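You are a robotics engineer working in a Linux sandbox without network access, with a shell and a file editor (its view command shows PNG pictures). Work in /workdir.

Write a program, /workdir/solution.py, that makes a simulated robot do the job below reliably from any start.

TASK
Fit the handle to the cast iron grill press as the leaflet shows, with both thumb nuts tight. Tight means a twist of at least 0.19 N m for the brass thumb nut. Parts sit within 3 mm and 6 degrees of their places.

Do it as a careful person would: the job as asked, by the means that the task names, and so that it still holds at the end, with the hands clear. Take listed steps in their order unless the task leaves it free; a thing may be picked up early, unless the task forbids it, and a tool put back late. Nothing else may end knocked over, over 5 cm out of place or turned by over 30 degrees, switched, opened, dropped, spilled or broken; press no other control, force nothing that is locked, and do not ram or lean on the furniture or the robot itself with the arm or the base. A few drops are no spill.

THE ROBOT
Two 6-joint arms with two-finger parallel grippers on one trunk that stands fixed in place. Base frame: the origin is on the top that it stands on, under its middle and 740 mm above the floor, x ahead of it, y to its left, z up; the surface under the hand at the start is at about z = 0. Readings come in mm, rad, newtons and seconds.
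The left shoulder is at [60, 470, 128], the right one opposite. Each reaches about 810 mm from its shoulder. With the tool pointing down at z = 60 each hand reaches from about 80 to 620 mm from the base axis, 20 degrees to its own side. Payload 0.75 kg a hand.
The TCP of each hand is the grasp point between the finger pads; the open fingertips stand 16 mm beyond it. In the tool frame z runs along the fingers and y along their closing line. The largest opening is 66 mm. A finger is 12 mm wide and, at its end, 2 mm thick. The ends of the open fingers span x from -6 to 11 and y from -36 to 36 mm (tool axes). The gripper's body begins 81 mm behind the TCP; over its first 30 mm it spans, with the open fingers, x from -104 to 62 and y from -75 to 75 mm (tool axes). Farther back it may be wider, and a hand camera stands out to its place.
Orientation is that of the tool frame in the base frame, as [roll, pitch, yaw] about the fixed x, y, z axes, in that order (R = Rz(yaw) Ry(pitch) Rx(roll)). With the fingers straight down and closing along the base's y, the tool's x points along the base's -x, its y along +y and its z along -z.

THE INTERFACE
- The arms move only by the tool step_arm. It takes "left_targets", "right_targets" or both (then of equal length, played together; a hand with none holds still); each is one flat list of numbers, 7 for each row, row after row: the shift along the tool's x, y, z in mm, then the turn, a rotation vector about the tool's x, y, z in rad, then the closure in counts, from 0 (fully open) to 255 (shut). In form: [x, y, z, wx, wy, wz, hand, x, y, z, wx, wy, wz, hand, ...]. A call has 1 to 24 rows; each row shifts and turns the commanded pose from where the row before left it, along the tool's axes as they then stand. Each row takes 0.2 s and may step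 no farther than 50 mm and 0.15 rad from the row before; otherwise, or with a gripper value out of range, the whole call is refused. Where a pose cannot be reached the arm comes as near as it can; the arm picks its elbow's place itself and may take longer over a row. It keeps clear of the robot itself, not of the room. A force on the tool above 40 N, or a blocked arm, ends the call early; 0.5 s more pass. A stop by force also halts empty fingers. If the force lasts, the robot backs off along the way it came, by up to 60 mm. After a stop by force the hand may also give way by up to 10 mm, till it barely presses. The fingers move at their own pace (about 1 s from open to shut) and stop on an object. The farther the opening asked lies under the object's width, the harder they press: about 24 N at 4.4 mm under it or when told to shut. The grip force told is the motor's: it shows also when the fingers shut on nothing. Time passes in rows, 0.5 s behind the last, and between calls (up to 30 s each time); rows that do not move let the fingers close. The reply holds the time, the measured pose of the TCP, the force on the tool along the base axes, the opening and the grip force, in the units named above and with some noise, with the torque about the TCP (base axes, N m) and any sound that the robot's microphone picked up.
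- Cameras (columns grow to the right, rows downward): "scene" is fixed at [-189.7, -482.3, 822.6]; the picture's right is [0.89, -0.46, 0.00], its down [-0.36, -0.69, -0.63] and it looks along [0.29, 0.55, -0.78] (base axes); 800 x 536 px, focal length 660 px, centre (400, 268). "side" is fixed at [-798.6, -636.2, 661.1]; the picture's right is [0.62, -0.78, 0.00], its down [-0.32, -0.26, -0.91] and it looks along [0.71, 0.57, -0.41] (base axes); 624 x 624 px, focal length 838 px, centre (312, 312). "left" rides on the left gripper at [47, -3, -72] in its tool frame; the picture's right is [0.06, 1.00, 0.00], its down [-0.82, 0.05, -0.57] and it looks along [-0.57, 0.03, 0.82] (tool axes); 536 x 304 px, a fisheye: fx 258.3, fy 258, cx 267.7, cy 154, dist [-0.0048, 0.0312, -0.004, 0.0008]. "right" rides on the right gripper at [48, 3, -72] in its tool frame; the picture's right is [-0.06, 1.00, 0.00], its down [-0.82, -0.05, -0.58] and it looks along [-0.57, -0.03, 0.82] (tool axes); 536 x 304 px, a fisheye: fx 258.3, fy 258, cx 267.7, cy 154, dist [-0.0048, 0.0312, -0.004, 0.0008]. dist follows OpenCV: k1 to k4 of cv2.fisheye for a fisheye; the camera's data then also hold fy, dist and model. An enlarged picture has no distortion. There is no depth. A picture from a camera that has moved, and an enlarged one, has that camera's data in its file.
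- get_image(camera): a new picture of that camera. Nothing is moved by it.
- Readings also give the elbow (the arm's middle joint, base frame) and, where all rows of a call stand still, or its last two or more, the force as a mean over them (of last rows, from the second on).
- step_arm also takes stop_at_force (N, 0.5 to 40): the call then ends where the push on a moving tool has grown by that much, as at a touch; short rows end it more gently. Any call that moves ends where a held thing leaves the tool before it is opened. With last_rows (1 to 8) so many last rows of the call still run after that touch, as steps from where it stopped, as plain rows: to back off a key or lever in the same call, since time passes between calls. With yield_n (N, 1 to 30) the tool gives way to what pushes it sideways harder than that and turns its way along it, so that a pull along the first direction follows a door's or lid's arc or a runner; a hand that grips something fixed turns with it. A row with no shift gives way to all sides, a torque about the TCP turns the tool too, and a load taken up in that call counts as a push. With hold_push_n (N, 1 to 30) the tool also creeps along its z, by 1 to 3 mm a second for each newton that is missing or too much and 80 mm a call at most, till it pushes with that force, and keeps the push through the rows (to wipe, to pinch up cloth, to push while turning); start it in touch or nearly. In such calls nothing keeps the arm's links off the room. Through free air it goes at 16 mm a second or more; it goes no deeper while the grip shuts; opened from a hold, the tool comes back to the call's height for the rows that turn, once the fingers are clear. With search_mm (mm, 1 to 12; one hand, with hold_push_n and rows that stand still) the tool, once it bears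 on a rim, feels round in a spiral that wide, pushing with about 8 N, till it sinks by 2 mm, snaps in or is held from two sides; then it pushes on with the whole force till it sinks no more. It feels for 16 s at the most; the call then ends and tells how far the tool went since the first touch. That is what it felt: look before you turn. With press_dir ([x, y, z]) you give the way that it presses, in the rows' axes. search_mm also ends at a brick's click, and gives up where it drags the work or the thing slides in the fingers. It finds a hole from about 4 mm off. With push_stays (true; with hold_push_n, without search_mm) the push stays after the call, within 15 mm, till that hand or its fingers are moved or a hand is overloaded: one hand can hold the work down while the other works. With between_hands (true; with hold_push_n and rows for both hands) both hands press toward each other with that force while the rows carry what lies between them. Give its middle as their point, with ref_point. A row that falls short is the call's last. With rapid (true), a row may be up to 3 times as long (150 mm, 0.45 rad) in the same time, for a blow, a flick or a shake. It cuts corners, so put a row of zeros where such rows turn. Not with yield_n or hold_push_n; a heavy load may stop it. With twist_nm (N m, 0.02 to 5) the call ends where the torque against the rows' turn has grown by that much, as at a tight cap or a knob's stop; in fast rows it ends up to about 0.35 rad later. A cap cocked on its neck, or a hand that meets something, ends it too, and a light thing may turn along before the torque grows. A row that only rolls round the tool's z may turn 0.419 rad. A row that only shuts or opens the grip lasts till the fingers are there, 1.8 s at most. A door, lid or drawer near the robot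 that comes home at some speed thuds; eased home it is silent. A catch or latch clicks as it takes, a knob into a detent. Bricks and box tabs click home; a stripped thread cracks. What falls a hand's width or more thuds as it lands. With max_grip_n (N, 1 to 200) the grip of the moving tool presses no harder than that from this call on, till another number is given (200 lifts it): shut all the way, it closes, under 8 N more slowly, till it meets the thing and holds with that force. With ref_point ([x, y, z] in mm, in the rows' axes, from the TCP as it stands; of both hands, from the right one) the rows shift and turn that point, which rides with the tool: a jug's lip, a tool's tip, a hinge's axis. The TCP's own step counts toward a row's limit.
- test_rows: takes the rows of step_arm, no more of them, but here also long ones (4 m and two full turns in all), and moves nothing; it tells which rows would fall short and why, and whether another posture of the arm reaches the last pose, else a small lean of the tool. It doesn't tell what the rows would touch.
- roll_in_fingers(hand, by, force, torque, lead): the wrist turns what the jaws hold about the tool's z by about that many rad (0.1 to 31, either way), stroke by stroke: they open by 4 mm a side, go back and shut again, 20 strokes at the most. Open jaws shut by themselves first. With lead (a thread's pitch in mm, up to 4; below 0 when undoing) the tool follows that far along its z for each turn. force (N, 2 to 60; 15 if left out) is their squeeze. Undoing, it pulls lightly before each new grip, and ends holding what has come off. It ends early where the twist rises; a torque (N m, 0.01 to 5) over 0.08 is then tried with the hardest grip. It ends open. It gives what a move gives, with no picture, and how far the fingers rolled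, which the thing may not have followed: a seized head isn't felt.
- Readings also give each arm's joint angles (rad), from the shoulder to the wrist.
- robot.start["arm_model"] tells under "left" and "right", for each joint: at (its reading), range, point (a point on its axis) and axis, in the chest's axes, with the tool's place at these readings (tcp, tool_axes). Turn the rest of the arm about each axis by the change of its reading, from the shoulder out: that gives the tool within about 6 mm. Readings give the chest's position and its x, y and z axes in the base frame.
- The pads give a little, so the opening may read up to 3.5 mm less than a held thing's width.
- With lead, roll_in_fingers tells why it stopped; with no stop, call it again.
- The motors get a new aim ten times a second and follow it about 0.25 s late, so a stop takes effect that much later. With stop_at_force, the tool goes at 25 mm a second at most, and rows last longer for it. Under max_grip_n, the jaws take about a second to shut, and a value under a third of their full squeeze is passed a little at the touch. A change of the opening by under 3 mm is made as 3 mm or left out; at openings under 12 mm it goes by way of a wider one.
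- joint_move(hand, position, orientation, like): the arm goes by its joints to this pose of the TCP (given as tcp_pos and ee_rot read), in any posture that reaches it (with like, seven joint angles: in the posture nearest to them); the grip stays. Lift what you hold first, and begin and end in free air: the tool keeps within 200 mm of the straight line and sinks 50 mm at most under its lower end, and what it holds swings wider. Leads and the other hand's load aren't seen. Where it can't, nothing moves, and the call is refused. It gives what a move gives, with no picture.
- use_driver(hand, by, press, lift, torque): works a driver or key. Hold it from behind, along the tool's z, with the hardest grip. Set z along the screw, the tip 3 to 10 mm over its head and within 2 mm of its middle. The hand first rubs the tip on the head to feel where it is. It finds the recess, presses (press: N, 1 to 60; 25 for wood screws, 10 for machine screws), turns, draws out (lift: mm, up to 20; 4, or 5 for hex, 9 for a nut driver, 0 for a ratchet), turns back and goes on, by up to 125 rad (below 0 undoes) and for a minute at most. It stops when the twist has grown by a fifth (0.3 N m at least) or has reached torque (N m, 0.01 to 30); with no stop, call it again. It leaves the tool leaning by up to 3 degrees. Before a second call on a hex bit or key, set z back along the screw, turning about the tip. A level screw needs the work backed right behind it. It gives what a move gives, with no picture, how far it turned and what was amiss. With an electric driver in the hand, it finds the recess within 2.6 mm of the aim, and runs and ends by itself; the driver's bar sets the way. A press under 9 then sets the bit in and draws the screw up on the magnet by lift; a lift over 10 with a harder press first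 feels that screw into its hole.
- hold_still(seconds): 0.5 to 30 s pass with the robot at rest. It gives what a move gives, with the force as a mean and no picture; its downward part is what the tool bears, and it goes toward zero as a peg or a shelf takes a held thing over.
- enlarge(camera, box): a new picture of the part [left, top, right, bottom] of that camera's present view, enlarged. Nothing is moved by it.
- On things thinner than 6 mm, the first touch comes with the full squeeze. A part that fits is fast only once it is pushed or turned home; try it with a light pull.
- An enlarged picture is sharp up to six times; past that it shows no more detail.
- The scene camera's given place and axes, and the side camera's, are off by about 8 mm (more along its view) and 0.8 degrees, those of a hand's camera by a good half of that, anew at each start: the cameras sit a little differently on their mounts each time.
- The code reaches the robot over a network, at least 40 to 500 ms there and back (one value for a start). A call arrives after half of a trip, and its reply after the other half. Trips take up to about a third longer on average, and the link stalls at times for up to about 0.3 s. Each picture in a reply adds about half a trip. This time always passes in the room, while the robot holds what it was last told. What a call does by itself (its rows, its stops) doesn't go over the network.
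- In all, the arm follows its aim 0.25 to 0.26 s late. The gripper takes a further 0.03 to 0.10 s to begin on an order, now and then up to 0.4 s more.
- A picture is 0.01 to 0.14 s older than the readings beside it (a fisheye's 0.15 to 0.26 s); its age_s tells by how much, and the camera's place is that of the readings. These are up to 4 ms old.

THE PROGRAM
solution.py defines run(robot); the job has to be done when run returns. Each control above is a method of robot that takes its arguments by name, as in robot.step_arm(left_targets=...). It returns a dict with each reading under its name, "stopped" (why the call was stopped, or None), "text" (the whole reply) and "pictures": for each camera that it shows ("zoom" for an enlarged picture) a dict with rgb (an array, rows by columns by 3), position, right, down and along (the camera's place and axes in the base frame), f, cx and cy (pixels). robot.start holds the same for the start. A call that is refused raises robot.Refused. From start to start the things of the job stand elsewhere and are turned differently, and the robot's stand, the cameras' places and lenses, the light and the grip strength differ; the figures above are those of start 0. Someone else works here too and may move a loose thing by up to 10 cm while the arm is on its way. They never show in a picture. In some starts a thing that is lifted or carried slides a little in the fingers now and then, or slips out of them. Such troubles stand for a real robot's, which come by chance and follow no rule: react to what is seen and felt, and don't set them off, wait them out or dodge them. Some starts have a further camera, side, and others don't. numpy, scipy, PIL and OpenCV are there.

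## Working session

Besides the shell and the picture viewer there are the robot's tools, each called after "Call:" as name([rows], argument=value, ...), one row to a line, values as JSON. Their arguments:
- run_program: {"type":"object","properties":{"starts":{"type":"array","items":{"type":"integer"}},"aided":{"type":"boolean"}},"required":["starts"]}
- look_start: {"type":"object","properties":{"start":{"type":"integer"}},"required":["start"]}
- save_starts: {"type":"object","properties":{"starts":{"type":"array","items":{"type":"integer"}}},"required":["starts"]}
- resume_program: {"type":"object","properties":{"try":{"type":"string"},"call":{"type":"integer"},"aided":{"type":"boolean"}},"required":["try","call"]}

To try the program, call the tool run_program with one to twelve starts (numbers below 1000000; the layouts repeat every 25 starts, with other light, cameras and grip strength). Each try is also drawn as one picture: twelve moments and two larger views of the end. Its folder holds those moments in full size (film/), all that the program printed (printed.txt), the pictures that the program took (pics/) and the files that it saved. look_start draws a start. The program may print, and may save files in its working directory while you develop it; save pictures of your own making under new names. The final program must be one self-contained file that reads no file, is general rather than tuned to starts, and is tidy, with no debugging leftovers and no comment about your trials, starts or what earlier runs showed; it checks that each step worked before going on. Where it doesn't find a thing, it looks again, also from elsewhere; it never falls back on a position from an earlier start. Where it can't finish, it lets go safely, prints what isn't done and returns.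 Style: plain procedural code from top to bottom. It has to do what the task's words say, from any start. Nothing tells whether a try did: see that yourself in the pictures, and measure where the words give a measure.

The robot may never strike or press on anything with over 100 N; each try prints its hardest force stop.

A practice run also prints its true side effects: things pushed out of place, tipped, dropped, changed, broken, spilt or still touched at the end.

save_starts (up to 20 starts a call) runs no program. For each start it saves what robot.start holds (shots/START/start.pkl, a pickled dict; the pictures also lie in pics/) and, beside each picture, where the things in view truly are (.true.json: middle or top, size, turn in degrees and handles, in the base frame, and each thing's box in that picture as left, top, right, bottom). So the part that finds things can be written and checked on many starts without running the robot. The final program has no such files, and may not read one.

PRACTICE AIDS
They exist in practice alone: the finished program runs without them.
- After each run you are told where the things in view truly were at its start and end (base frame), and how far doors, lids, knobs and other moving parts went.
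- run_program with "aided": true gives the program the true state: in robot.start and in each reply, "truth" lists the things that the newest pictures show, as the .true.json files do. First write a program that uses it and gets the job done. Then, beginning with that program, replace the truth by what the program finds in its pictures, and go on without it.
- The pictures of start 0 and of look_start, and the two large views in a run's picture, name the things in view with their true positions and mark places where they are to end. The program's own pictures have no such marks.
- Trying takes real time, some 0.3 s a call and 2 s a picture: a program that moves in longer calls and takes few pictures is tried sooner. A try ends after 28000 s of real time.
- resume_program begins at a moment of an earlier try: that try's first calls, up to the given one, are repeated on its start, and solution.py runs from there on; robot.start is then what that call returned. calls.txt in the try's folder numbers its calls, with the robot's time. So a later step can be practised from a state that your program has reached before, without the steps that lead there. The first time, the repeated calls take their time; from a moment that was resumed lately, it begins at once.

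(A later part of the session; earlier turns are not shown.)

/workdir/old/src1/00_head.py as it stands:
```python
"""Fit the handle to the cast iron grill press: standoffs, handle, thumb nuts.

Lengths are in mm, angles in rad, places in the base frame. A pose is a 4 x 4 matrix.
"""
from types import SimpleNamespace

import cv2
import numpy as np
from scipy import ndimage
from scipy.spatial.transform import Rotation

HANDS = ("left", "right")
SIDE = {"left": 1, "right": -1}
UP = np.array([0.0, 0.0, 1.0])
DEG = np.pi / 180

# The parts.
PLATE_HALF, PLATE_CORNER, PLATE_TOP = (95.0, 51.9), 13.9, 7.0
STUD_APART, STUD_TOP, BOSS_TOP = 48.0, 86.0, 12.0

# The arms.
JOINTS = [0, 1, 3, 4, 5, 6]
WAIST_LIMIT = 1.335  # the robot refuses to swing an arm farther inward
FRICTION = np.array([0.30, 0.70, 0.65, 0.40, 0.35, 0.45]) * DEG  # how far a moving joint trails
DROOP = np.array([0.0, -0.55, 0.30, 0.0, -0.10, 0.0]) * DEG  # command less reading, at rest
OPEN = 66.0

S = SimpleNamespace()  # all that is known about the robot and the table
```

Call:
run_program(starts=[101,104,108,110,114,119,121,122,124,111,112,107], aided=true)

```text
start 101: the program ran to its end; ended at 197 s after 93 calls; force stops 0; side effects: none; picture: runs/013_start101/film.png
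truly, at the start (base frame, mm): grill press plate middle [193.0, -34.0, 44.0], turned -93.0 degrees; wooden press handle middle [128.0, 215.0, 15.0], turned 169.0 degrees; steel standoff middle [127.0, 126.0, 22.0], turned 118.0 degrees; steel standoff middle [230.0, 111.0, 18.0], turned -17.0 degrees; brass thumb nut middle [77.0, -226.0, 12.0], turned -66.0 degrees; brass thumb nut middle [122.0, -273.0, 12.0], turned 89.0 degrees; grill press leaflet middle [381.0, 2.0, 133.0], turned -87.0 degrees; press handle tray middle [135.0, 185.0, 7.0], turned -90.0 degrees; press nut tray middle [135.0, -265.0, 7.0], turned -90.0 degrees
truly, at the end (base frame, mm): grill press plate middle [193.0, -34.0, 44.0], turned -93.0 degrees; wooden press handle middle [128.0, 215.0, 15.0], turned 169.0 degrees; steel standoff middle [127.0, 126.0, 22.0], turned 118.0 degrees; steel standoff middle [230.0, 111.0, 18.0], turned -17.0 degrees; brass thumb nut middle [77.0, -226.0, 12.0], turned -66.0 degrees; brass thumb nut middle [122.0, -273.0, 12.0], turned 89.0 degrees; press nut tray middle [135.0, -265.0, 7.0], turned -90.0 degrees; press handle tray middle [135.0, 185.0, 7.0], turned -90.0 degrees

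start 104: the program ran to its end; ended at 161 s after 88 calls; force stops 0; side effects: none; picture: runs/013_start104/film.png
truly, at the start (base frame, mm): grill press plate middle [118.0, -16.0, 44.0], turned -91.0 degrees; wooden press handle middle [103.0, 227.0, 15.0], turned -90.0 degrees; steel standoff middle [163.0, 210.0, 18.0], turned -28.0 degrees; steel standoff middle [-3.0, 155.0, 22.0], turned 148.0 degrees; brass thumb nut middle [145.0, -178.0, 12.0], turned -25.0 degrees; brass thumb nut middle [147.0, -223.0, 12.0], turned 41.0 degrees; grill press leaflet middle [332.0, -6.0, 133.0], turned -94.0 degrees; press nut tray middle [85.0, -215.0, 7.0], turned -90.0 degrees; press handle tray middle [68.0, 227.0, 7.0], turned -90.0 degrees
truly, at the end (base frame, mm): grill press plate middle [118.0, -16.0, 44.0], turned -91.0 degrees; wooden press handle middle [103.0, 227.0, 15.0], turned -90.0 degrees; steel standoff middle [163.0, 210.0, 18.0], turned -28.0 degrees; steel standoff middle [-3.0, 155.0, 22.0], turned 148.0 degrees; brass thumb nut middle [145.0, -178.0, 12.0], turned -25.0 degrees; brass thumb nut middle [147.0, -223.0, 12.0], turned 41.0 degrees; press handle tray middle [68.0, 227.0, 7.0], turned -90.0 degrees; press nut tray middle [85.0, -215.0, 7.0], turned -90.0 degrees

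start 108: the program ran to its end; ended at 163 s after 91 calls; force stops 0; side effects: none; picture: runs/013_start108/film.png
truly, at the start (base frame, mm): grill press plate middle [148.0, -47.0, 44.0], turned -106.0 degrees; wooden press handle middle [166.0, 189.0, 15.0], turned -87.0 degrees; steel standoff middle [90.0, 191.0, 22.0], turned -87.0 degrees; steel standoff middle [87.0, 291.0, 18.0], turned 102.0 degrees; brass thumb nut middle [195.0, -277.0, 12.0], turned -177.0 degrees; brass thumb nut middle [131.0, -271.0, 12.0], turned -138.0 degrees; grill press leaflet middle [342.0, -75.0, 133.0], turned -91.0 degrees; press nut tray middle [122.0, -261.0, 7.0], turned -80.0 degrees; press handle tray middle [131.0, 187.0, 7.0], turned -87.0 degrees
truly, at the end (base frame, mm): grill press plate middle [148.0, -47.0, 44.0], turned -106.0 degrees; wooden press handle middle [166.0, 189.0, 15.0], turned -87.0 degrees; steel standoff middle [90.0, 191.0, 22.0], turned -87.0 degrees; steel standoff middle [87.0, 291.0, 18.0], turned 102.0 degrees; brass thumb nut middle [195.0, -277.0, 12.0], turned -177.0 degrees; brass thumb nut middle [131.0, -271.0, 12.0], turned -138.0 degrees; press nut tray middle [122.0, -261.0, 7.0], turned -80.0 degrees; press handle tray middle [131.0, 187.0, 7.0], turned -87.0 degrees; grill press leaflet middle [342.0, -75.0, 133.0], turned -91.0 degrees

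start 110: the program ran to its end; ended at 172 s after 92 calls; force stops 0; side effects: none; picture: runs/013_start110/film.png
truly, at the start (base frame, mm): grill press plate middle [179.0, -51.0, 44.0], turned -79.0 degrees; wooden press handle middle [150.0, 209.0, 15.0], turned -62.0 degrees; steel standoff middle [197.0, 279.0, 18.0], turned -69.0 degrees; steel standoff middle [40.0, 213.0, 22.0], turned 160.0 degrees; brass thumb nut middle [168.0, -271.0, 12.0], turned 134.0 degrees; brass thumb nut middle [69.0, -233.0, 12.0], turned -36.0 degrees; grill press leaflet middle [388.0, -146.0, 133.0], turned -82.0 degrees; press handle tray middle [123.0, 188.0, 7.0], turned -76.0 degrees; press nut tray middle [135.0, -265.0, 7.0], turned -90.0 degrees
truly, at the end (base frame, mm): grill press plate middle [179.0, -51.0, 44.0], turned -79.0 degrees; wooden press handle middle [150.0, 209.0, 15.0], turned -62.0 degrees; steel standoff middle [197.0, 279.0, 18.0], turned -69.0 degrees; steel standoff middle [40.0, 213.0, 22.0], turned 160.0 degrees; brass thumb nut middle [168.0, -271.0, 12.0], turned 134.0 degrees; brass thumb nut middle [69.0, -233.0, 12.0], turned -36.0 degrees; press nut tray middle [135.0, -265.0, 7.0], turned -90.0 degrees; grill press leaflet middle [388.0, -146.0, 133.0], turned -82.0 degrees; press handle tray middle [123.0, 188.0, 7.0], turned -76.0 degrees

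start 114: the program ran to its end; ended at 159 s after 76 calls; force stops 0; side effects: none; picture: runs/013_start114/film.png
truly, at the start (base frame, mm): grill press plate middle [175.0, -40.0, 44.0], turned -119.0 degrees; wooden press handle middle [126.0, 250.0, 15.0], turned -2.0 degrees; steel standoff middle [50.0, 206.0, 22.0], turned -155.0 degrees; steel standoff middle [96.0, 205.0, 22.0], turned 113.0 degrees; brass thumb nut middle [164.0, -213.0, 12.0], turned 37.0 degrees; brass thumb nut middle [197.0, -298.0, 12.0], turned -46.0 degrees; grill press leaflet middle [391.0, -37.0, 133.0], turned -91.0 degrees; press nut tray middle [132.0, -267.0, 7.0], turned -89.0 degrees; press handle tray middle [125.0, 209.0, 7.0], turned -95.0 degrees
truly, at the end (base frame, mm): grill press plate middle [175.0, -40.0, 44.0], turned -119.0 degrees; wooden press handle middle [126.0, 250.0, 15.0], turned -2.0 degrees; steel standoff middle [50.0, 206.0, 22.0], turned -155.0 degrees; steel standoff middle [96.0, 205.0, 22.0], turned 113.0 degrees; brass thumb nut middle [164.0, -213.0, 12.0], turned 37.0 degrees; brass thumb nut middle [197.0, -298.0, 12.0], turned -46.0 degrees; press nut tray middle [132.0, -267.0, 7.0], turned -89.0 degrees; press handle tray middle [125.0, 209.0, 7.0], turned -95.0 degrees; grill press leaflet middle [391.0, -37.0, 133.0], turned -91.0 degrees

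start 119: the program ran to its end; ended at 149 s after 90 calls; force stops 0; side effects: none; picture: runs/013_start119/film.png
truly, at the start (base frame, mm): grill press plate middle [131.0, -44.0, 44.0], turned -101.0 degrees; wooden press handle middle [156.0, 198.0, 15.0], turned -91.0 degrees; steel standoff middle [119.0, 183.0, 22.0], turned 96.0 degrees; steel standoff middle [55.0, 282.0, 22.0], turned 151.0 degrees; brass thumb nut middle [175.0, -323.0, 12.0], turned -120.0 degrees; brass thumb nut middle [204.0, -275.0, 12.0], turned 75.0 degrees; grill press leaflet middle [378.0, -91.0, 133.0], turned -79.0 degrees; press nut tray middle [135.0, -265.0, 7.0], turned -90.0 degrees
truly, at the end (base frame, mm): grill press plate middle [131.0, -44.0, 44.0], turned -101.0 degrees; wooden press handle middle [156.0, 198.0, 15.0], turned -91.0 degrees; steel standoff middle [119.0, 183.0, 22.0], turned 96.0 degrees; steel standoff middle [55.0, 282.0, 22.0], turned 151.0 degrees; brass thumb nut middle [175.0, -323.0, 12.0], turned -120.0 degrees; brass thumb nut middle [204.0, -275.0, 12.0], turned 75.0 degrees; press nut tray middle [135.0, -265.0, 7.0], turned -90.0 degrees; press handle tray middle [121.0, 198.0, 7.0], turned -91.0 degrees; grill press leaflet middle [378.0, -91.0, 133.0], turned -79.0 degrees

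start 121: the program ran to its end; ended at 154 s after 89 calls; force stops 0; side effects: none; picture: runs/013_start121/film.png
truly, at the start (base frame, mm): grill press plate middle [138.0, -9.0, 44.0], turned 84.0 degrees; wooden press handle middle [120.0, 235.0, 15.0], turned -90.0 degrees; steel standoff middle [25.0, 234.0, 22.0], turned -177.0 degrees; steel standoff middle [68.0, 176.0, 22.0], turned 8.0 degrees; brass thumb nut middle [120.0, -239.0, 12.0], turned -69.0 degrees; brass thumb nut middle [19.0, -220.0, 12.0], turned 121.0 degrees; grill press leaflet middle [330.0, 37.0, 133.0], turned -93.0 degrees; press nut tray middle [85.0, -215.0, 7.0], turned -90.0 degrees; press handle tray middle [85.0, 235.0, 7.0], turned -90.0 degrees
truly, at the end (base frame, mm): grill press plate middle [138.0, -9.0, 44.0], turned 84.0 degrees; wooden press handle middle [120.0, 235.0, 15.0], turned -90.0 degrees; steel standoff middle [25.0, 234.0, 22.0], turned -177.0 degrees; steel standoff middle [68.0, 176.0, 22.0], turned 8.0 degrees; brass thumb nut middle [120.0, -239.0, 12.0], turned -69.0 degrees; brass thumb nut middle [19.0, -220.0, 12.0], turned 121.0 degrees; press handle tray middle [85.0, 235.0, 7.0], turned -90.0 degrees; press nut tray middle [85.0, -215.0, 7.0], turned -90.0 degrees; grill press leaflet middle [330.0, 37.0, 133.0], turned -93.0 degrees

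start 122: the program ran to its end; ended at 159 s after 91 calls; force stops 0; side effects: none; picture: runs/013_start122/film.png
truly, at the start (base frame, mm): grill press plate middle [146.0, -53.0, 44.0], turned -84.0 degrees; wooden press handle middle [160.0, 174.0, 15.0], turned -98.0 degrees; steel standoff middle [59.0, 233.0, 22.0], turned -103.0 degrees; steel standoff middle [208.0, 251.0, 22.0], turned 179.0 degrees; brass thumb nut middle [154.0, -274.0, 12.0], turned 54.0 degrees; brass thumb nut middle [53.0, -192.0, 12.0], turned 8.0 degrees; grill press leaflet middle [383.0, -1.0, 133.0], turned -85.0 degrees; press handle tray middle [126.0, 179.0, 7.0], turned -98.0 degrees; press nut tray middle [122.0, -250.0, 7.0], turned -91.0 degrees
truly, at the end (base frame, mm): grill press plate middle [146.0, -53.0, 44.0], turned -84.0 degrees; wooden press handle middle [160.0, 174.0, 15.0], turned -98.0 degrees; steel standoff middle [59.0, 233.0, 22.0], turned -103.0 degrees; steel standoff middle [208.0, 251.0, 22.0], turned 179.0 degrees; brass thumb nut middle [154.0, -274.0, 12.0], turned 54.0 degrees; brass thumb nut middle [53.0, -192.0, 12.0], turned 8.0 degrees; press nut tray middle [122.0, -250.0, 7.0], turned -91.0 degrees; press handle tray middle [126.0, 179.0, 7.0], turned -98.0 degrees

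start 124: the program ran to its end; ended at 166 s after 90 calls; force stops 0; side effects: none; picture: runs/013_start124/film.png
truly, at the start (base frame, mm): grill press plate middle [174.0, -55.0, 44.0], turned -119.0 degrees; wooden press handle middle [151.0, 212.0, 15.0], turned -87.0 degrees; steel standoff middle [47.0, 158.0, 22.0], turned 103.0 degrees; steel standoff middle [54.0, 256.0, 22.0], turned 38.0 degrees; brass thumb nut middle [124.0, -213.0, 12.0], turned 162.0 degrees; brass thumb nut middle [74.0, -250.0, 12.0], turned 156.0 degrees; grill press leaflet middle [390.0, -41.0, 133.0], turned -88.0 degrees; press handle tray middle [116.0, 210.0, 7.0], turned -87.0 degrees; press nut tray middle [135.0, -265.0, 7.0], turned -90.0 degrees
truly, at the end (base frame, mm): grill press plate middle [174.0, -55.0, 44.0], turned -119.0 degrees; wooden press handle middle [151.0, 212.0, 15.0], turned -87.0 degrees; steel standoff middle [47.0, 158.0, 22.0], turned 103.0 degrees; steel standoff middle [54.0, 256.0, 22.0], turned 38.0 degrees; brass thumb nut middle [124.0, -213.0, 12.0], turned 162.0 degrees; brass thumb nut middle [74.0, -250.0, 12.0], turned 156.0 degrees; press nut tray middle [135.0, -265.0, 7.0], turned -90.0 degrees; press handle tray middle [116.0, 210.0, 7.0], turned -87.0 degrees; grill press leaflet middle [390.0, -41.0, 133.0], turned -88.0 degrees

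start 111: the program ran to its end; ended at 155 s after 90 calls; force stops 0; side effects: none; picture: runs/013_start111/film.png
truly, at the start (base frame, mm): grill press plate middle [138.0, -72.0, 44.0], turned -97.0 degrees; wooden press handle middle [159.0, 187.0, 15.0], turned -82.0 degrees; steel standoff middle [93.0, 262.0, 22.0], turned 44.0 degrees; steel standoff middle [96.0, 105.0, 22.0], turned 128.0 degrees; brass thumb nut middle [114.0, -314.0, 12.0], turned 174.0 degrees; brass thumb nut middle [178.0, -293.0, 12.0], turned 108.0 degrees; grill press leaflet middle [374.0, -52.0, 133.0], turned -85.0 degrees; press handle tray middle [125.0, 183.0, 7.0], turned -82.0 degrees; press nut tray middle [135.0, -265.0, 7.0], turned -90.0 degrees
truly, at the end (base frame, mm): grill press plate middle [138.0, -72.0, 44.0], turned -97.0 degrees; wooden press handle middle [159.0, 187.0, 15.0], turned -82.0 degrees; steel standoff middle [93.0, 262.0, 22.0], turned 44.0 degrees; steel standoff middle [96.0, 105.0, 22.0], turned 128.0 degrees; brass thumb nut middle [114.0, -314.0, 12.0], turned 174.0 degrees; brass thumb nut middle [178.0, -293.0, 12.0], turned 108.0 degrees; press nut tray middle [135.0, -265.0, 7.0], turned -90.0 degrees; press handle tray middle [125.0, 183.0, 7.0], turned -82.0 degrees; grill press leaflet middle [374.0, -52.0, 133.0], turned -85.0 degrees; burner tray middle [55.0, -370.0, -144.0], turned -90.0 degrees

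start 112: the program ran to its end; ended at 178 s after 90 calls; force stops 0; side effects: none; picture: runs/013_start112/film.png
truly, at the start (base frame, mm): grill press plate middle [208.0, -57.0, 44.0], turned -71.0 degrees; wooden press handle middle [206.0, 188.0, 15.0], turned -86.0 degrees; steel standoff middle [278.0, 163.0, 18.0], turned 174.0 degrees; steel standoff middle [143.0, 100.0, 22.0], turned -176.0 degrees; brass thumb nut middle [204.0, -217.0, 12.0], turned -179.0 degrees; brass thumb nut middle [127.0, -264.0, 12.0], turned -128.0 degrees; grill press leaflet middle [439.0, -43.0, 133.0], turned -89.0 degrees; press nut tray middle [182.0, -268.0, 7.0], turned -95.0 degrees; press handle tray middle [171.0, 185.0, 7.0], turned -86.0 degrees
truly, at the end (base frame, mm): grill press plate middle [208.0, -57.0, 44.0], turned -71.0 degrees; wooden press handle middle [206.0, 188.0, 15.0], turned -86.0 degrees; steel standoff middle [278.0, 163.0, 18.0], turned 174.0 degrees; steel standoff middle [143.0, 100.0, 22.0], turned -176.0 degrees; brass thumb nut middle [204.0, -217.0, 12.0], turned -179.0 degrees; brass thumb nut middle [127.0, -264.0, 12.0], turned -128.0 degrees; press nut tray middle [182.0, -268.0, 7.0], turned -95.0 degrees; press handle tray middle [171.0, 185.0, 7.0], turned -86.0 degrees

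start 107: the program ran to its end; ended at 164 s after 90 calls; force stops 0; side effects: none; picture: runs/013_start107/film.png
truly, at the start (base frame, mm): grill press plate middle [165.0, -45.0, 44.0], turned -65.0 degrees; wooden press handle middle [186.0, 182.0, 15.0], turned -88.0 degrees; steel standoff middle [55.0, 191.0, 18.0], turned -90.0 degrees; steel standoff middle [96.0, 289.0, 18.0], turned 116.0 degrees; brass thumb nut middle [183.0, -205.0, 12.0], turned -20.0 degrees; brass thumb nut middle [67.0, -298.0, 12.0], turned -29.0 degrees; grill press leaflet middle [390.0, -113.0, 133.0], turned -94.0 degrees; press nut tray middle [130.0, -258.0, 7.0], turned -98.0 degrees; press handle tray middle [151.0, 181.0, 7.0], turned -88.0 degrees
truly, at the end (base frame, mm): grill press plate middle [165.0, -45.0, 44.0], turned -65.0 degrees; wooden press handle middle [186.0, 182.0, 15.0], turned -88.0 degrees; steel standoff middle [55.0, 191.0, 18.0], turned -90.0 degrees; steel standoff middle [96.0, 289.0, 18.0], turned 116.0 degrees; brass thumb nut middle [183.0, -205.0, 12.0], turned -20.0 degrees; brass thumb nut middle [67.0, -298.0, 12.0], turned -29.0 degrees; press nut tray middle [130.0, -258.0, 7.0], turned -98.0 degrees; press handle tray middle [151.0, 181.0, 7.0], turned -88.0 degrees; grill press leaflet middle [390.0, -113.0, 133.0], turned -94.0 degrees
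```

```bash
cd /workdir; for d in runs/013*; do echo $d; grep -v "plate .* True" $d/notes.txt | cut -c1-170; done; du -sh runs; df -h /workdir | tail -1
```

```text
runs/013_start101
[29 68s] leaflet [284.73 -33.44] 6 truth 286 3.0 plate shift [-3.27  0.56]
[40 86s] fingers left 0.98 44 1.1 [ 3.86  0.74 -0.45] [ 3.33 -0.01 -1.23]
[74 165s] leaflet [282.46 -32.05] 5 truth 286 3.0 plate shift [-1.54  1.95]
[85 184s] fingers right 0.91 41 1.1 [ 3.59 -4.03 -2.48] [ 3.38 -3.86 -3.89]
runs/013_start104
[28 58s] leaflet [231.02 -16.34] -4 truth 235 -4.0 plate shift [-0.98 -0.34]
[38 73s] fingers left 0.89 40 1.4 [-1.71  0.11  5.63] [-2.61 -0.23  3.74]
[70 136s] leaflet [230.89 -16.76] -4 truth 235 -4.0 plate shift [-1.11 -0.76]
[80 149s] fingers right 0.87 39 0.9 [-1.88  3.38  6.64] [-2.11  3.82  5.9 ]
runs/013_start107
[29 62s] leaflet [294.14 -47.1 ] -5 truth 298 -4.0 plate shift [-0.86 -2.1 ]
[40 76s] fingers left 0.91 41 0.7 [1.7  2.57 0.98] [ 1.62  2.5  -0.57]
[72 138s] leaflet [296.41 -47.36] -4 truth 298 -4.0 plate shift [ 2.41 -2.36]
[82 153s] fingers right 0.84 38 0.7 [-2.24 -5.02  1.7 ] [-2.18 -5.11  0.62]
runs/013_start108
[29 59s] leaflet [248.38 -50.61] -1 truth 246 -1.0 plate shift [ 2.38 -3.61]
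[40 74s] fingers left 0.96 44 1.7 [-0.34  3.26 -4.23] [ 0.6   2.99 -6.84]
[72 137s] leaflet [251.5  -48.18] -2 truth 246 -1.0 plate shift [ 6.5  -1.18]
[83 152s] fingers right 0.87 40 0.9 [-1.54 -2.29 -1.27] [-1.6  -1.89 -2.17]
runs/013_start110
[29 60s] leaflet [281.17 -48.69] 10 truth 277 8.0 plate shift [7.17 2.31]
[40 76s] fingers left 0.96 43 0.9 [-0.7   4.03  0.29] [-0.2   4.38 -1.25]
[74 147s] leaflet [274.34 -51.83] 8 truth 277 8.0 plate shift [ 1.34 -0.83]
[84 161s] fingers right 0.85 39 1.2 [-6.78 -0.88  5.43] [-5.92 -1.34  3.94]
runs/013_start111
[29 55s] leaflet [281.89 -72.08] 6 truth 279 5.0 plate shift [ 6.89 -0.08]
[40 71s] fingers left 0.96 43 0.6 [-4.77  1.    2.28] [-5.32  1.09  2.05]
[72 130s] leaflet [285.   -71.52] 5 truth 279 5.0 plate shift [5.   0.48]
[82 145s] fingers right 0.82 37 0.9 [ 0.54  1.45 -0.21] [ 0.64  1.99 -1.01]
runs/013_start112
[29 66s] leaflet [341.85 -59.43] 1 truth 343 1.0 plate shift [-3.15 -2.43]
[40 83s] fingers left 0.96 43 1.0 [-0.19  0.3   0.17] [-0.65 -0.2  -0.94]
[72 150s] leaflet [348.24 -57.27] 1 truth 343 1.0 plate shift [ 4.24 -0.27]
[82 165s] fingers right 1.0 45 1.2 [-2.18 -0.04  0.2 ] [-2.84  0.28 -1.18]
runs/013_start114
[29 64s] CALIB FAILED
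[57 131s] leaflet [294.19 -37.99] -1 truth 294 -1.0 plate shift [1.19 2.01]
[68 147s] fingers right 0.85 39 0.9 [-0.35 -0.85 -0.46] [ 0.17 -0.58 -1.54]
runs/013_start119
[8 12s] plate left False 0.47 35 6.3 [  0.11   0.36  -1.41  -0.29 -20.88  -2.94] [-1.17 -1.53  7.54] [145.8    4.32] 83.7 [17.33 17.4 ]
[29 54s] leaflet [287.28 -38.22] 15 truth 269 11.0 plate shift [19.28  5.78]
[40 69s] fingers left 0.87 40 1.1 [-6.61  5.86  1.86] [-6.02  4.99  0.21]
[72 127s] leaflet [272.37 -41.89] 12 truth 270 11.0 plate shift [3.37 2.11]
[82 140s] fingers right 0.84 38 0.4 [-4.87 -1.14  6.65] [-5.18 -1.25  6.68]
runs/013_start121
[29 58s] leaflet [235.23  -7.03] -5 truth 231 -3.0 plate shift [7.23 1.97]
[39 71s] fingers left 0.87 39 1.3 [-2.92 -5.39  7.34] [-2.74 -6.67  7.47]
[71 129s] leaflet [234.77  -7.75] -5 truth 231 -3.0 plate shift [3.77 1.25]
[81 143s] fingers right 0.84 38 1.5 [ 1.   -2.7   3.06] [ 1.38 -3.59  0.57]
runs/013_start122
[30 59s] leaflet [295.18 -51.1 ] 9 truth 291 5.0 plate shift [6.18 1.9 ]
[41 75s] fingers left 0.98 44 0.6 [ 3.04 -0.44 -2.94] [ 3.25 -0.88 -3.58]
[73 135s] leaflet [291.38 -52.6 ] 7 truth 291 5.0 plate shift [2.38 0.4 ]
[83 148s] fingers right 0.82 37 0.6 [-3.68  3.48  3.65] [-3.63  3.24  2.69]
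runs/013_start124
[29 61s] leaflet [283.44 -58.56] 3 truth 294 2.0 plate shift [-6.56 -3.56]
[40 77s] fingers left 1.0 44 0.9 [-2.71 -0.16  0.24] [-3.24  0.01  0.53]
[72 139s] leaflet [296.18 -55.11] 2 truth 294 2.0 plate shift [ 6.18 -0.11]
[82 154s] fingers right 0.85 39 1.3 [-3.93  1.33  0.18] [-3.73  1.98 -1.69]
324M	runs
/dev/vda        252G  1.9G   80G   3% /
```

```bash
cd /workdir && ls && wc -l src/*.py dev/*.py && cat src/00_head.py src/10_geometry.py
```

```text
__pycache__
dev
old
pics
runs
shots
show_truth.py
solution.py
src
start0
   46 src/00_head.py
   80 src/10_geometry.py
  233 src/20_arm.py
  186 src/30_pictures.py
  179 src/40_table.py
    7 dev/a1.py
   22 dev/a2.py
   17 dev/a3.py
   27 dev/a4.py
   32 dev/a5.py
   17 dev/a6.py
   14 dev/a7.py
   14 dev/b1.py
   22 dev/b2.py
   20 dev/b3.py
   45 dev/b4.py
   39 dev/b5.py
   24 dev/b6.py
    7 dev/b7.py
   15 dev/b8.py
   22 dev/e1.py
   23 dev/e2.py
   27 dev/e3.py
   26 dev/e4.py
   54 dev/e5.py
   36 dev/e6.py
   21 dev/e7.py
   24 dev/kin.py
   43 dev/lib0.py
   26 dev/log.py
   42 dev/mock.py
   13 dev/mont.py
   28 dev/off.py
   16 dev/plot.py
    7 dev/t1.py
    6 dev/texts.py
    7 dev/truths.py
   90 dev/v0.py
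 1557 total
"""Fit the handle to the cast iron grill press: standoffs, handle, thumb nuts.

Each hand first calibrates itself and its camera by looking at the plate. Parts are found by
their edges, measured again just before they are gripped and once more in the fingers, and
every step is checked by sight or by feel.

Lengths are in mm, angles in rad, places in the base frame. A pose is a 4 x 4 matrix. A part's
own frame has its origin in the middle of its underside and z along its holes.
"""
from itertools import product
from types import SimpleNamespace

import cv2
import numpy as np
from scipy import ndimage
from scipy.spatial.transform import Rotation

HANDS = ("left", "right")
SIDE = {"left": 1, "right": -1}
UP = np.array([0.0, 0.0, 1.0])
DEG = np.pi / 180

# Shapes: half length and width, corner radius, height, where the side wall ends below, holes along x.
PLATE = SimpleNamespace(name="plate", half=(95, 51.9), corner=13.9, top=7, skirt=0, holes=[])
STANDOFF = SimpleNamespace(name="standoff", half=(7.75, 7.75), corner=7.75, top=36, skirt=0.5, holes=[0], hand="left")
HANDLE = SimpleNamespace(name="handle", half=(72, 15), corner=0.5, top=22, skirt=0.5, holes=[-48, 48], hand="left")
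NUT = SimpleNamespace(name="nut", half=(11.5, 11.5), corner=11.5, top=15, skirt=6.5, holes=[0], hand="right")
TRAYS = {"left": SimpleNamespace(name="tray", half=(95, 85), corner=0, top=14, skirt=0, holes=[]),
         "right": SimpleNamespace(name="tray", half=(75, 85), corner=0, top=14, skirt=0, holes=[])}
BEVEL, HOLE = 0.5, 3.85
STUD_TOP, BOSS_TOP = 86.5, 12.0
TRAY_FLOOR, TRAY_WALL = 4.0, 4.0
LEAFLET_SLOPE = 60 * DEG

# The arms.
JOINTS = [0, 1, 3, 4, 5, 6]
WAIST_LIMIT = 1.335  # the robot refuses to swing an arm farther inward
# Command less reading of each joint after it has moved down, and up: friction and weight.
JOINT_LAG = np.array([[-0.30, -1.35, -1.05, -0.10, -0.18, -0.35], [0.30, -0.15, 0.03, 0.10, 0.18, 0.35]]) * DEG
JOINT_JITTER = np.array([0.08, 0.12, 0.13, 0.08, 0.12, 0.15]) * DEG
OPEN = 66.0
TRAVEL_HEIGHT = 145.0

S = SimpleNamespace()  # all that is known about the robot and the table


# ---------------------------------------------------------------- geometry

def turn(vector):
    return cv2.Rodrigues(np.asarray(vector, float))[0]


def turn_vector(matrix):
    return Rotation.from_matrix(matrix).as_rotvec()


def pose(position=(0, 0, 0), rotation=np.eye(3)):
    result = np.eye(4)
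    result[:3, :3], result[:3, 3] = rotation, position
    return result


def inverse(T):
    return pose(-T[:3, :3].T @ T[:3, 3], T[:3, :3].T)


def apply(T, points):
    return np.asarray(points, float) @ T[:3, :3].T + T[:3, 3]


def shifted(T, by):
    return pose(T[:3, 3] + by, T[:3, :3])


def unit(vectors):
    return vectors / (np.linalg.norm(vectors, axis=-1, keepdims=True) + 1e-12)


def from_axes(position, axes):
    u, _, vt = np.linalg.svd(np.array(axes, float).T)
    return pose(position, u @ vt)


def flat_pose(x, y, yaw, z=0.0):
    return pose((x, y, z), turn(UP * yaw))


def pointing(yaw, lean=0.0):
    """The tool pointing down; a lean takes the wrist away from the camera's side."""
    return turn(UP * yaw) @ turn([0, lean, 0]) @ np.diag([-1.0, 1.0, -1.0])


def yaw_of(T):
    return np.arctan2(T[1, 0], T[0, 0])


def outline(half, corner, spacing):
    """Points round a rectangle with rounded corners, at z = 0, and their outward normals."""
    points, normals = [], []
    for k in range(4):
        R = turn(UP * k * np.pi / 2)
        a, b = half[k % 2] - corner, half[1 - k % 2] - corner
        count = int(2 * b / spacing)
        for s in (np.arange(count) + 0.5) / max(count, 1):
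            points.append(R @ [a + corner, b * (2 * s - 1), 0])
            normals.append(R[:, 0])
        count = round(corner * np.pi / 2 / spacing)
        for s in (np.arange(count) + 0.5) / max(count, 1):
            normal = turn(UP * s * np.pi / 2)[:, 0]
            points.append(R @ ([a, b, 0] + corner * normal))
            normals.append(R @ normal)
    return np.array(points), np.array(normals)


def rim(points, normals, z):
    """An outline at a height as edges: pairs of a point and the next one along it."""
    points = points + UP * np.reshape(z, (-1, 1))
    return np.stack([points, points + 0.1 * np.cross(UP, normals)], 1)


def line(start, end, count):
    """A straight line as edges."""
    points = np.linspace(start, end, count)
    return np.stack([points, points + 0.1 * unit(points[-1] - points[0])], 1)
```

```bash
cd /workdir && cat src/20_arm.py
```

```text
# ---------------------------------------------------------------- the arms' model

# A hand's calibration: joint offsets, shift and turn of its camera on the tool,
# shift of its shoulder, and the sag of four joints under their weight.
OFFSET, MOUNT, SHOULDER, SAG = slice(0, 6), slice(6, 12), slice(12, 15), slice(15, 19)
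CALIBRATION_SPREAD = np.r_[np.array([2, 1, 1.5, 4, 4, 3]) * DEG, 6, 4, 7, [0.5 * DEG] * 3,
                           [1.5] * 3, np.array([0.4, 0.5, 0.4, 0.4]) * DEG]
SLOT = {"left": slice(0, 19), "right": slice(19, 38)}
PLACE = slice(38, 41)  # the plate's x, y and yaw are estimated along with them


def forward(hand, q):
    """The tool's pose at these joint angles, with each joint's axis and a point on it."""
    arm = S.arm[hand]
    R, t, axes, points = np.eye(3), S.chest, [], []
    for axis, point, angle in zip(arm.axes, arm.points, q - arm.rest):
        axes.append(R @ axis)
        points.append(R @ point + t)
        step = turn(axis * angle)
        t, R = t + R @ (point - step @ point), R @ step
    return pose(t, R) @ arm.tool, np.array(axes), np.array(points)


def jacobian(hand, q, point):
    _, axes, points = forward(hand, q)
    return np.vstack([np.cross(axes, point - points).T, axes.T])


def true_pose(hand, q, state=None):
    """Where the tool really is when the joints read q."""
    c = (S.state if state is None else state)[SLOT[hand]]
    T, axes, points = forward(hand, q)
    arms = np.array([(points[4] - points[1]) / 500, (points[4] - points[2]) / 300, T[:3, 2], T[:3, 2]])
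    sag = np.r_[0, c[SAG] * (axes[1:5] * np.cross(UP, arms)).sum(1), 0]
    return shifted(forward(hand, q + c[OFFSET] + sag)[0], c[SHOULDER])


def solve_joints(hand, target, q, true=True):
    """Joint readings that bring the tool to the target, starting from q; and what is left over."""
    weight = np.array([1, 1, 1, 300, 300, 300])
    for _ in range(30):
        T = true_pose(hand, q) if true else forward(hand, q)[0]
        error = weight * np.r_[target[:3, 3] - T[:3, 3], turn_vector(target[:3, :3] @ T[:3, :3].T)]
        if np.abs(error).max() < 0.01:
            break
        J = weight[:, None] * jacobian(hand, q, T[:3, 3])
        step = np.linalg.solve(J.T @ J + 30 * np.eye(6), J.T @ error)
        q = q + step * min(1, 0.4 / np.abs(step).max())
    return q, np.abs(error).max()


def read_pose(hand):
    rotation = Rotation.from_euler("xyz", S.reply[hand + "_ee_rot"]).as_matrix()
    return pose(S.reply[hand + "_tcp_pos"], rotation)


def joints_now(hand):
    rough = np.array(S.reply[hand + "_joint angles"])[JOINTS]
    return solve_joints(hand, read_pose(hand), rough, true=False)[0]


def tool_now(hand):
    return true_pose(hand, joints_now(hand))


def joints_for(hand, target):
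    """Joint readings for a true pose, in the elbow-up posture."""
    wrist = target[:3, 3] - 200 * target[:3, 2] - S.arm[hand].points[0]
    bearing = np.arctan2(wrist[1], wrist[0])
    q = np.array([bearing * S.arm[hand].axes[0][2], 0.1, 1.4, 0, 1.6, 0])
    T, axes, _ = forward(hand, q)
    q[5] = np.arctan2(np.cross(T[:3, 1], target[:3, 1]) @ axes[5], T[:3, 1] @ target[:3, 1])
    q, error = solve_joints(hand, target, q)
    q[5] = (q[5] + np.pi) % (2 * np.pi) - np.pi
    return q, error


def waist_margin(hand, target):
    """How many mm the wrist could still swing inward at this pose."""
    c = S.state[SLOT[hand]]
    wrist = target[:3, 3] - 200 * target[:3, 2] - S.arm[hand].points[0] - c[SHOULDER]
    waist = np.arctan2(wrist[1], wrist[0]) * S.arm[hand].axes[0][2] - c[OFFSET][0]
    return (WAIST_LIMIT - JOINT_LAG[1, 0] - waist) * np.hypot(*wrist[:2])


def reachable(hand, target):
    q, error = joints_for(hand, target)
    low, high = S.arm[hand].limits.T
    wrist = forward(hand, q)[2][4] - S.arm[hand].points[0]
    return (error < 0.1 and waist_margin(hand, target) > 0 and np.hypot(*wrist[:2]) > 130
            and min(q[2], q[4]) > 0.4 and np.minimum(q - low, high - q).min() > 0.08)


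# ---------------------------------------------------------------- moving

def call(name, **arguments):
    reply = getattr(S.robot, name)(**arguments)
    if "left_tcp_pos" in reply:
        S.reply = reply
    return reply


def pin(hand):
    """In free air, tell the arm where to stand outright, so that its commanded pose is known."""
    q = joints_now(hand) + S.lag[hand].mean(0)
    q[0] = min(q[0], WAIST_LIMIT - 0.005)
    T = forward(hand, q)[0]
    try:
        call("joint_move", hand=hand, position=T[:3, 3].tolist(), like=np.insert(q, 2, 0).tolist(),
             orientation=Rotation.from_matrix(T[:3, :3]).as_euler("xyz").tolist())
        S.command[hand] = T
    except S.robot.Refused:
        pass


def send(hand, commands, **options):
    """Play commanded joint angles, a row or more for each. False if the arm stopped or fell short."""
    rows, last = [], S.command[hand]
    for q in commands:
        T = forward(hand, np.r_[min(q[0], WAIST_LIMIT), q[1:]])[0]
        way, spin = T[:3, 3] - last[:3, 3], turn_vector(last[:3, :3].T @ T[:3, :3])
        count = int(max(np.linalg.norm(way) / 48, np.linalg.norm(spin) / 0.145)) + 1
        for k in range(count):
            R = last[:3, :3] @ turn(spin * k / count)
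            rows += [*(R.T @ way / count), *(spin / count), S.grip[hand]]
        last = T
    S.command[hand] = last
    for first in range(0, len(rows), 7 * 24):
        reply = call("step_arm", **{hand + "_targets": np.round(rows[first:first + 7 * 24], 7).tolist()}, **options)
        if reply["stopped"] or "out of reach" in reply["text"]:
            S.command[hand] = read_pose(hand)
            return False
    return True


def drive(hand, path, learn=False, **options):
    """Take the joints through a path of readings, leading each by its friction, and ease off at the end.

    In free air the lag that is left teaches how much lead the joints need.
    """
    start = q = joints_now(hand)
    middle, band = S.lag[hand].mean(0), np.diff(S.lag[hand], axis=0)[0] / 2
    side, commands = np.zeros(6), []
    for after in path:
        side = np.clip(side + (after - q) / (0.05 * DEG), -1, 1)
        commands.append(after + middle + side * band)
        q = after
    if not send(hand, commands + [commands[-1], q + middle], **options):
        return False
    if learn and commands[-1][0] < WAIST_LIMIT:
        short = q - joints_now(hand)
        short = np.clip(short, -0.5 * DEG, 0.5 * DEG) * (np.abs(side) == 1) * (np.abs(q - start) > 0.05 * DEG)
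        S.lag[hand] += short * (0.15 + 0.2 * np.array([side < 0, side > 0]))
        S.lag[hand] = np.clip(S.lag[hand], JOINT_LAG - 0.8 * DEG, JOINT_LAG + 0.8 * DEG)
    return True


def move(hand, *targets, pace=30.0, **options):
    """Take the tool along straight lines through true poses, pace mm a row."""
    q = joints_now(hand)
    start, path = true_pose(hand, q), []
    for target in targets:
        first, last = q, joints_for(hand, target)[0]
        count = int(max(np.linalg.norm(target[:3, 3] - start[:3, 3]) / pace,
                        np.abs(last - first).max() / min(0.13, pace / 150))) + 1
        for s in np.arange(1, count + 1) / count:
            blend = first + s * (last - first)
            between = pose(start[:3, 3] + s * (target[:3, 3] - start[:3, 3]), true_pose(hand, blend)[:3, :3])
            q, error = solve_joints(hand, between, blend)
            q = blend if error > 0.1 else q
            path.append(q)
        start = target
    return drive(hand, path, **options)


def travel(hand, target):
    """Up, across and down to the target."""
    here = tool_now(hand)
    if here[2, 3] < TRAVEL_HEIGHT - 10:
        move(hand, shifted(here, UP * (TRAVEL_HEIGHT - here[2, 3])), pace=15)
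    pin(hand)
    over = [shifted(target, UP * (TRAVEL_HEIGHT - target[2, 3]))] if target[2, 3] < TRAVEL_HEIGHT - 5 else []
    return move(hand, *over, target)


def park(hand):
    travel(hand, pose([240, SIDE[hand] * 420, 250], pointing(0)))


def set_fingers(hand, gap, rows=1, **options):
    S.grip[hand] = int(round(255 * (1 - min(gap, OPEN) / OPEN)))
    call("step_arm", **{hand + "_targets": [0, 0, 0, 0, 0, 0, S.grip[hand]] * rows}, **options)


def finger_gap(hand):
    return S.reply[hand + "_finger_gap"]


def pose_error(hand, target, point):
    """How far a point of the tool is from where the target pose puts it, and the turn that is missing."""
    T = tool_now(hand)
    return np.r_[apply(target, point) - apply(T, point), turn_vector(target[:3, :3] @ T[:3, :3].T)]


def nudge(hand, target, point, tolerance, **options):
    """One small step toward the target, by as few joints as will do: each that moves adds jitter."""
    q = joints_now(hand)
    error = pose_error(hand, target, point) / tolerance
    J = jacobian(hand, q, apply(true_pose(hand, q), point)) / tolerance[:, None]
    best = np.inf, np.zeros(6)
    for used in map(np.array, list(product((False, True), repeat=6))[1:]):
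        step = np.zeros(6)
        step[used] = np.linalg.lstsq(J[:, used], error, rcond=None)[0]
        cost = ((error - J @ step) ** 2).sum() + ((J * JOINT_JITTER)[:, used] ** 2).sum()
        if cost < best[0] and (step[0] <= 0 or q[0] + step[0] < WAIST_LIMIT - JOINT_LAG[1, 0]):
            best = cost, step
    count = int(abs(error[2] * tolerance[2]) / 3) + 1
    return drive(hand, [q + best[1] * (k + 1) / count for k in range(count)], **options)


def tolerances(sideways, height, tilt, twist):
    return np.array([sideways, sideways, height, tilt * DEG, tilt * DEG, twist * DEG])


def settle(hand, target, point, tolerance, tries=10):
    """In free air, nudge till a point of the tool is where the target pose puts it. Tells the worst miss."""
    for attempt in range(tries + 1):
        error = pose_error(hand, target, point) / tolerance
        miss = max(np.hypot(*error[:2]), abs(error[2]), np.hypot(*error[3:5]), abs(error[5]))
        if miss < 1 + 0.1 * attempt or attempt == tries or not nudge(hand, target, point, tolerance, learn=True):
            return miss
```

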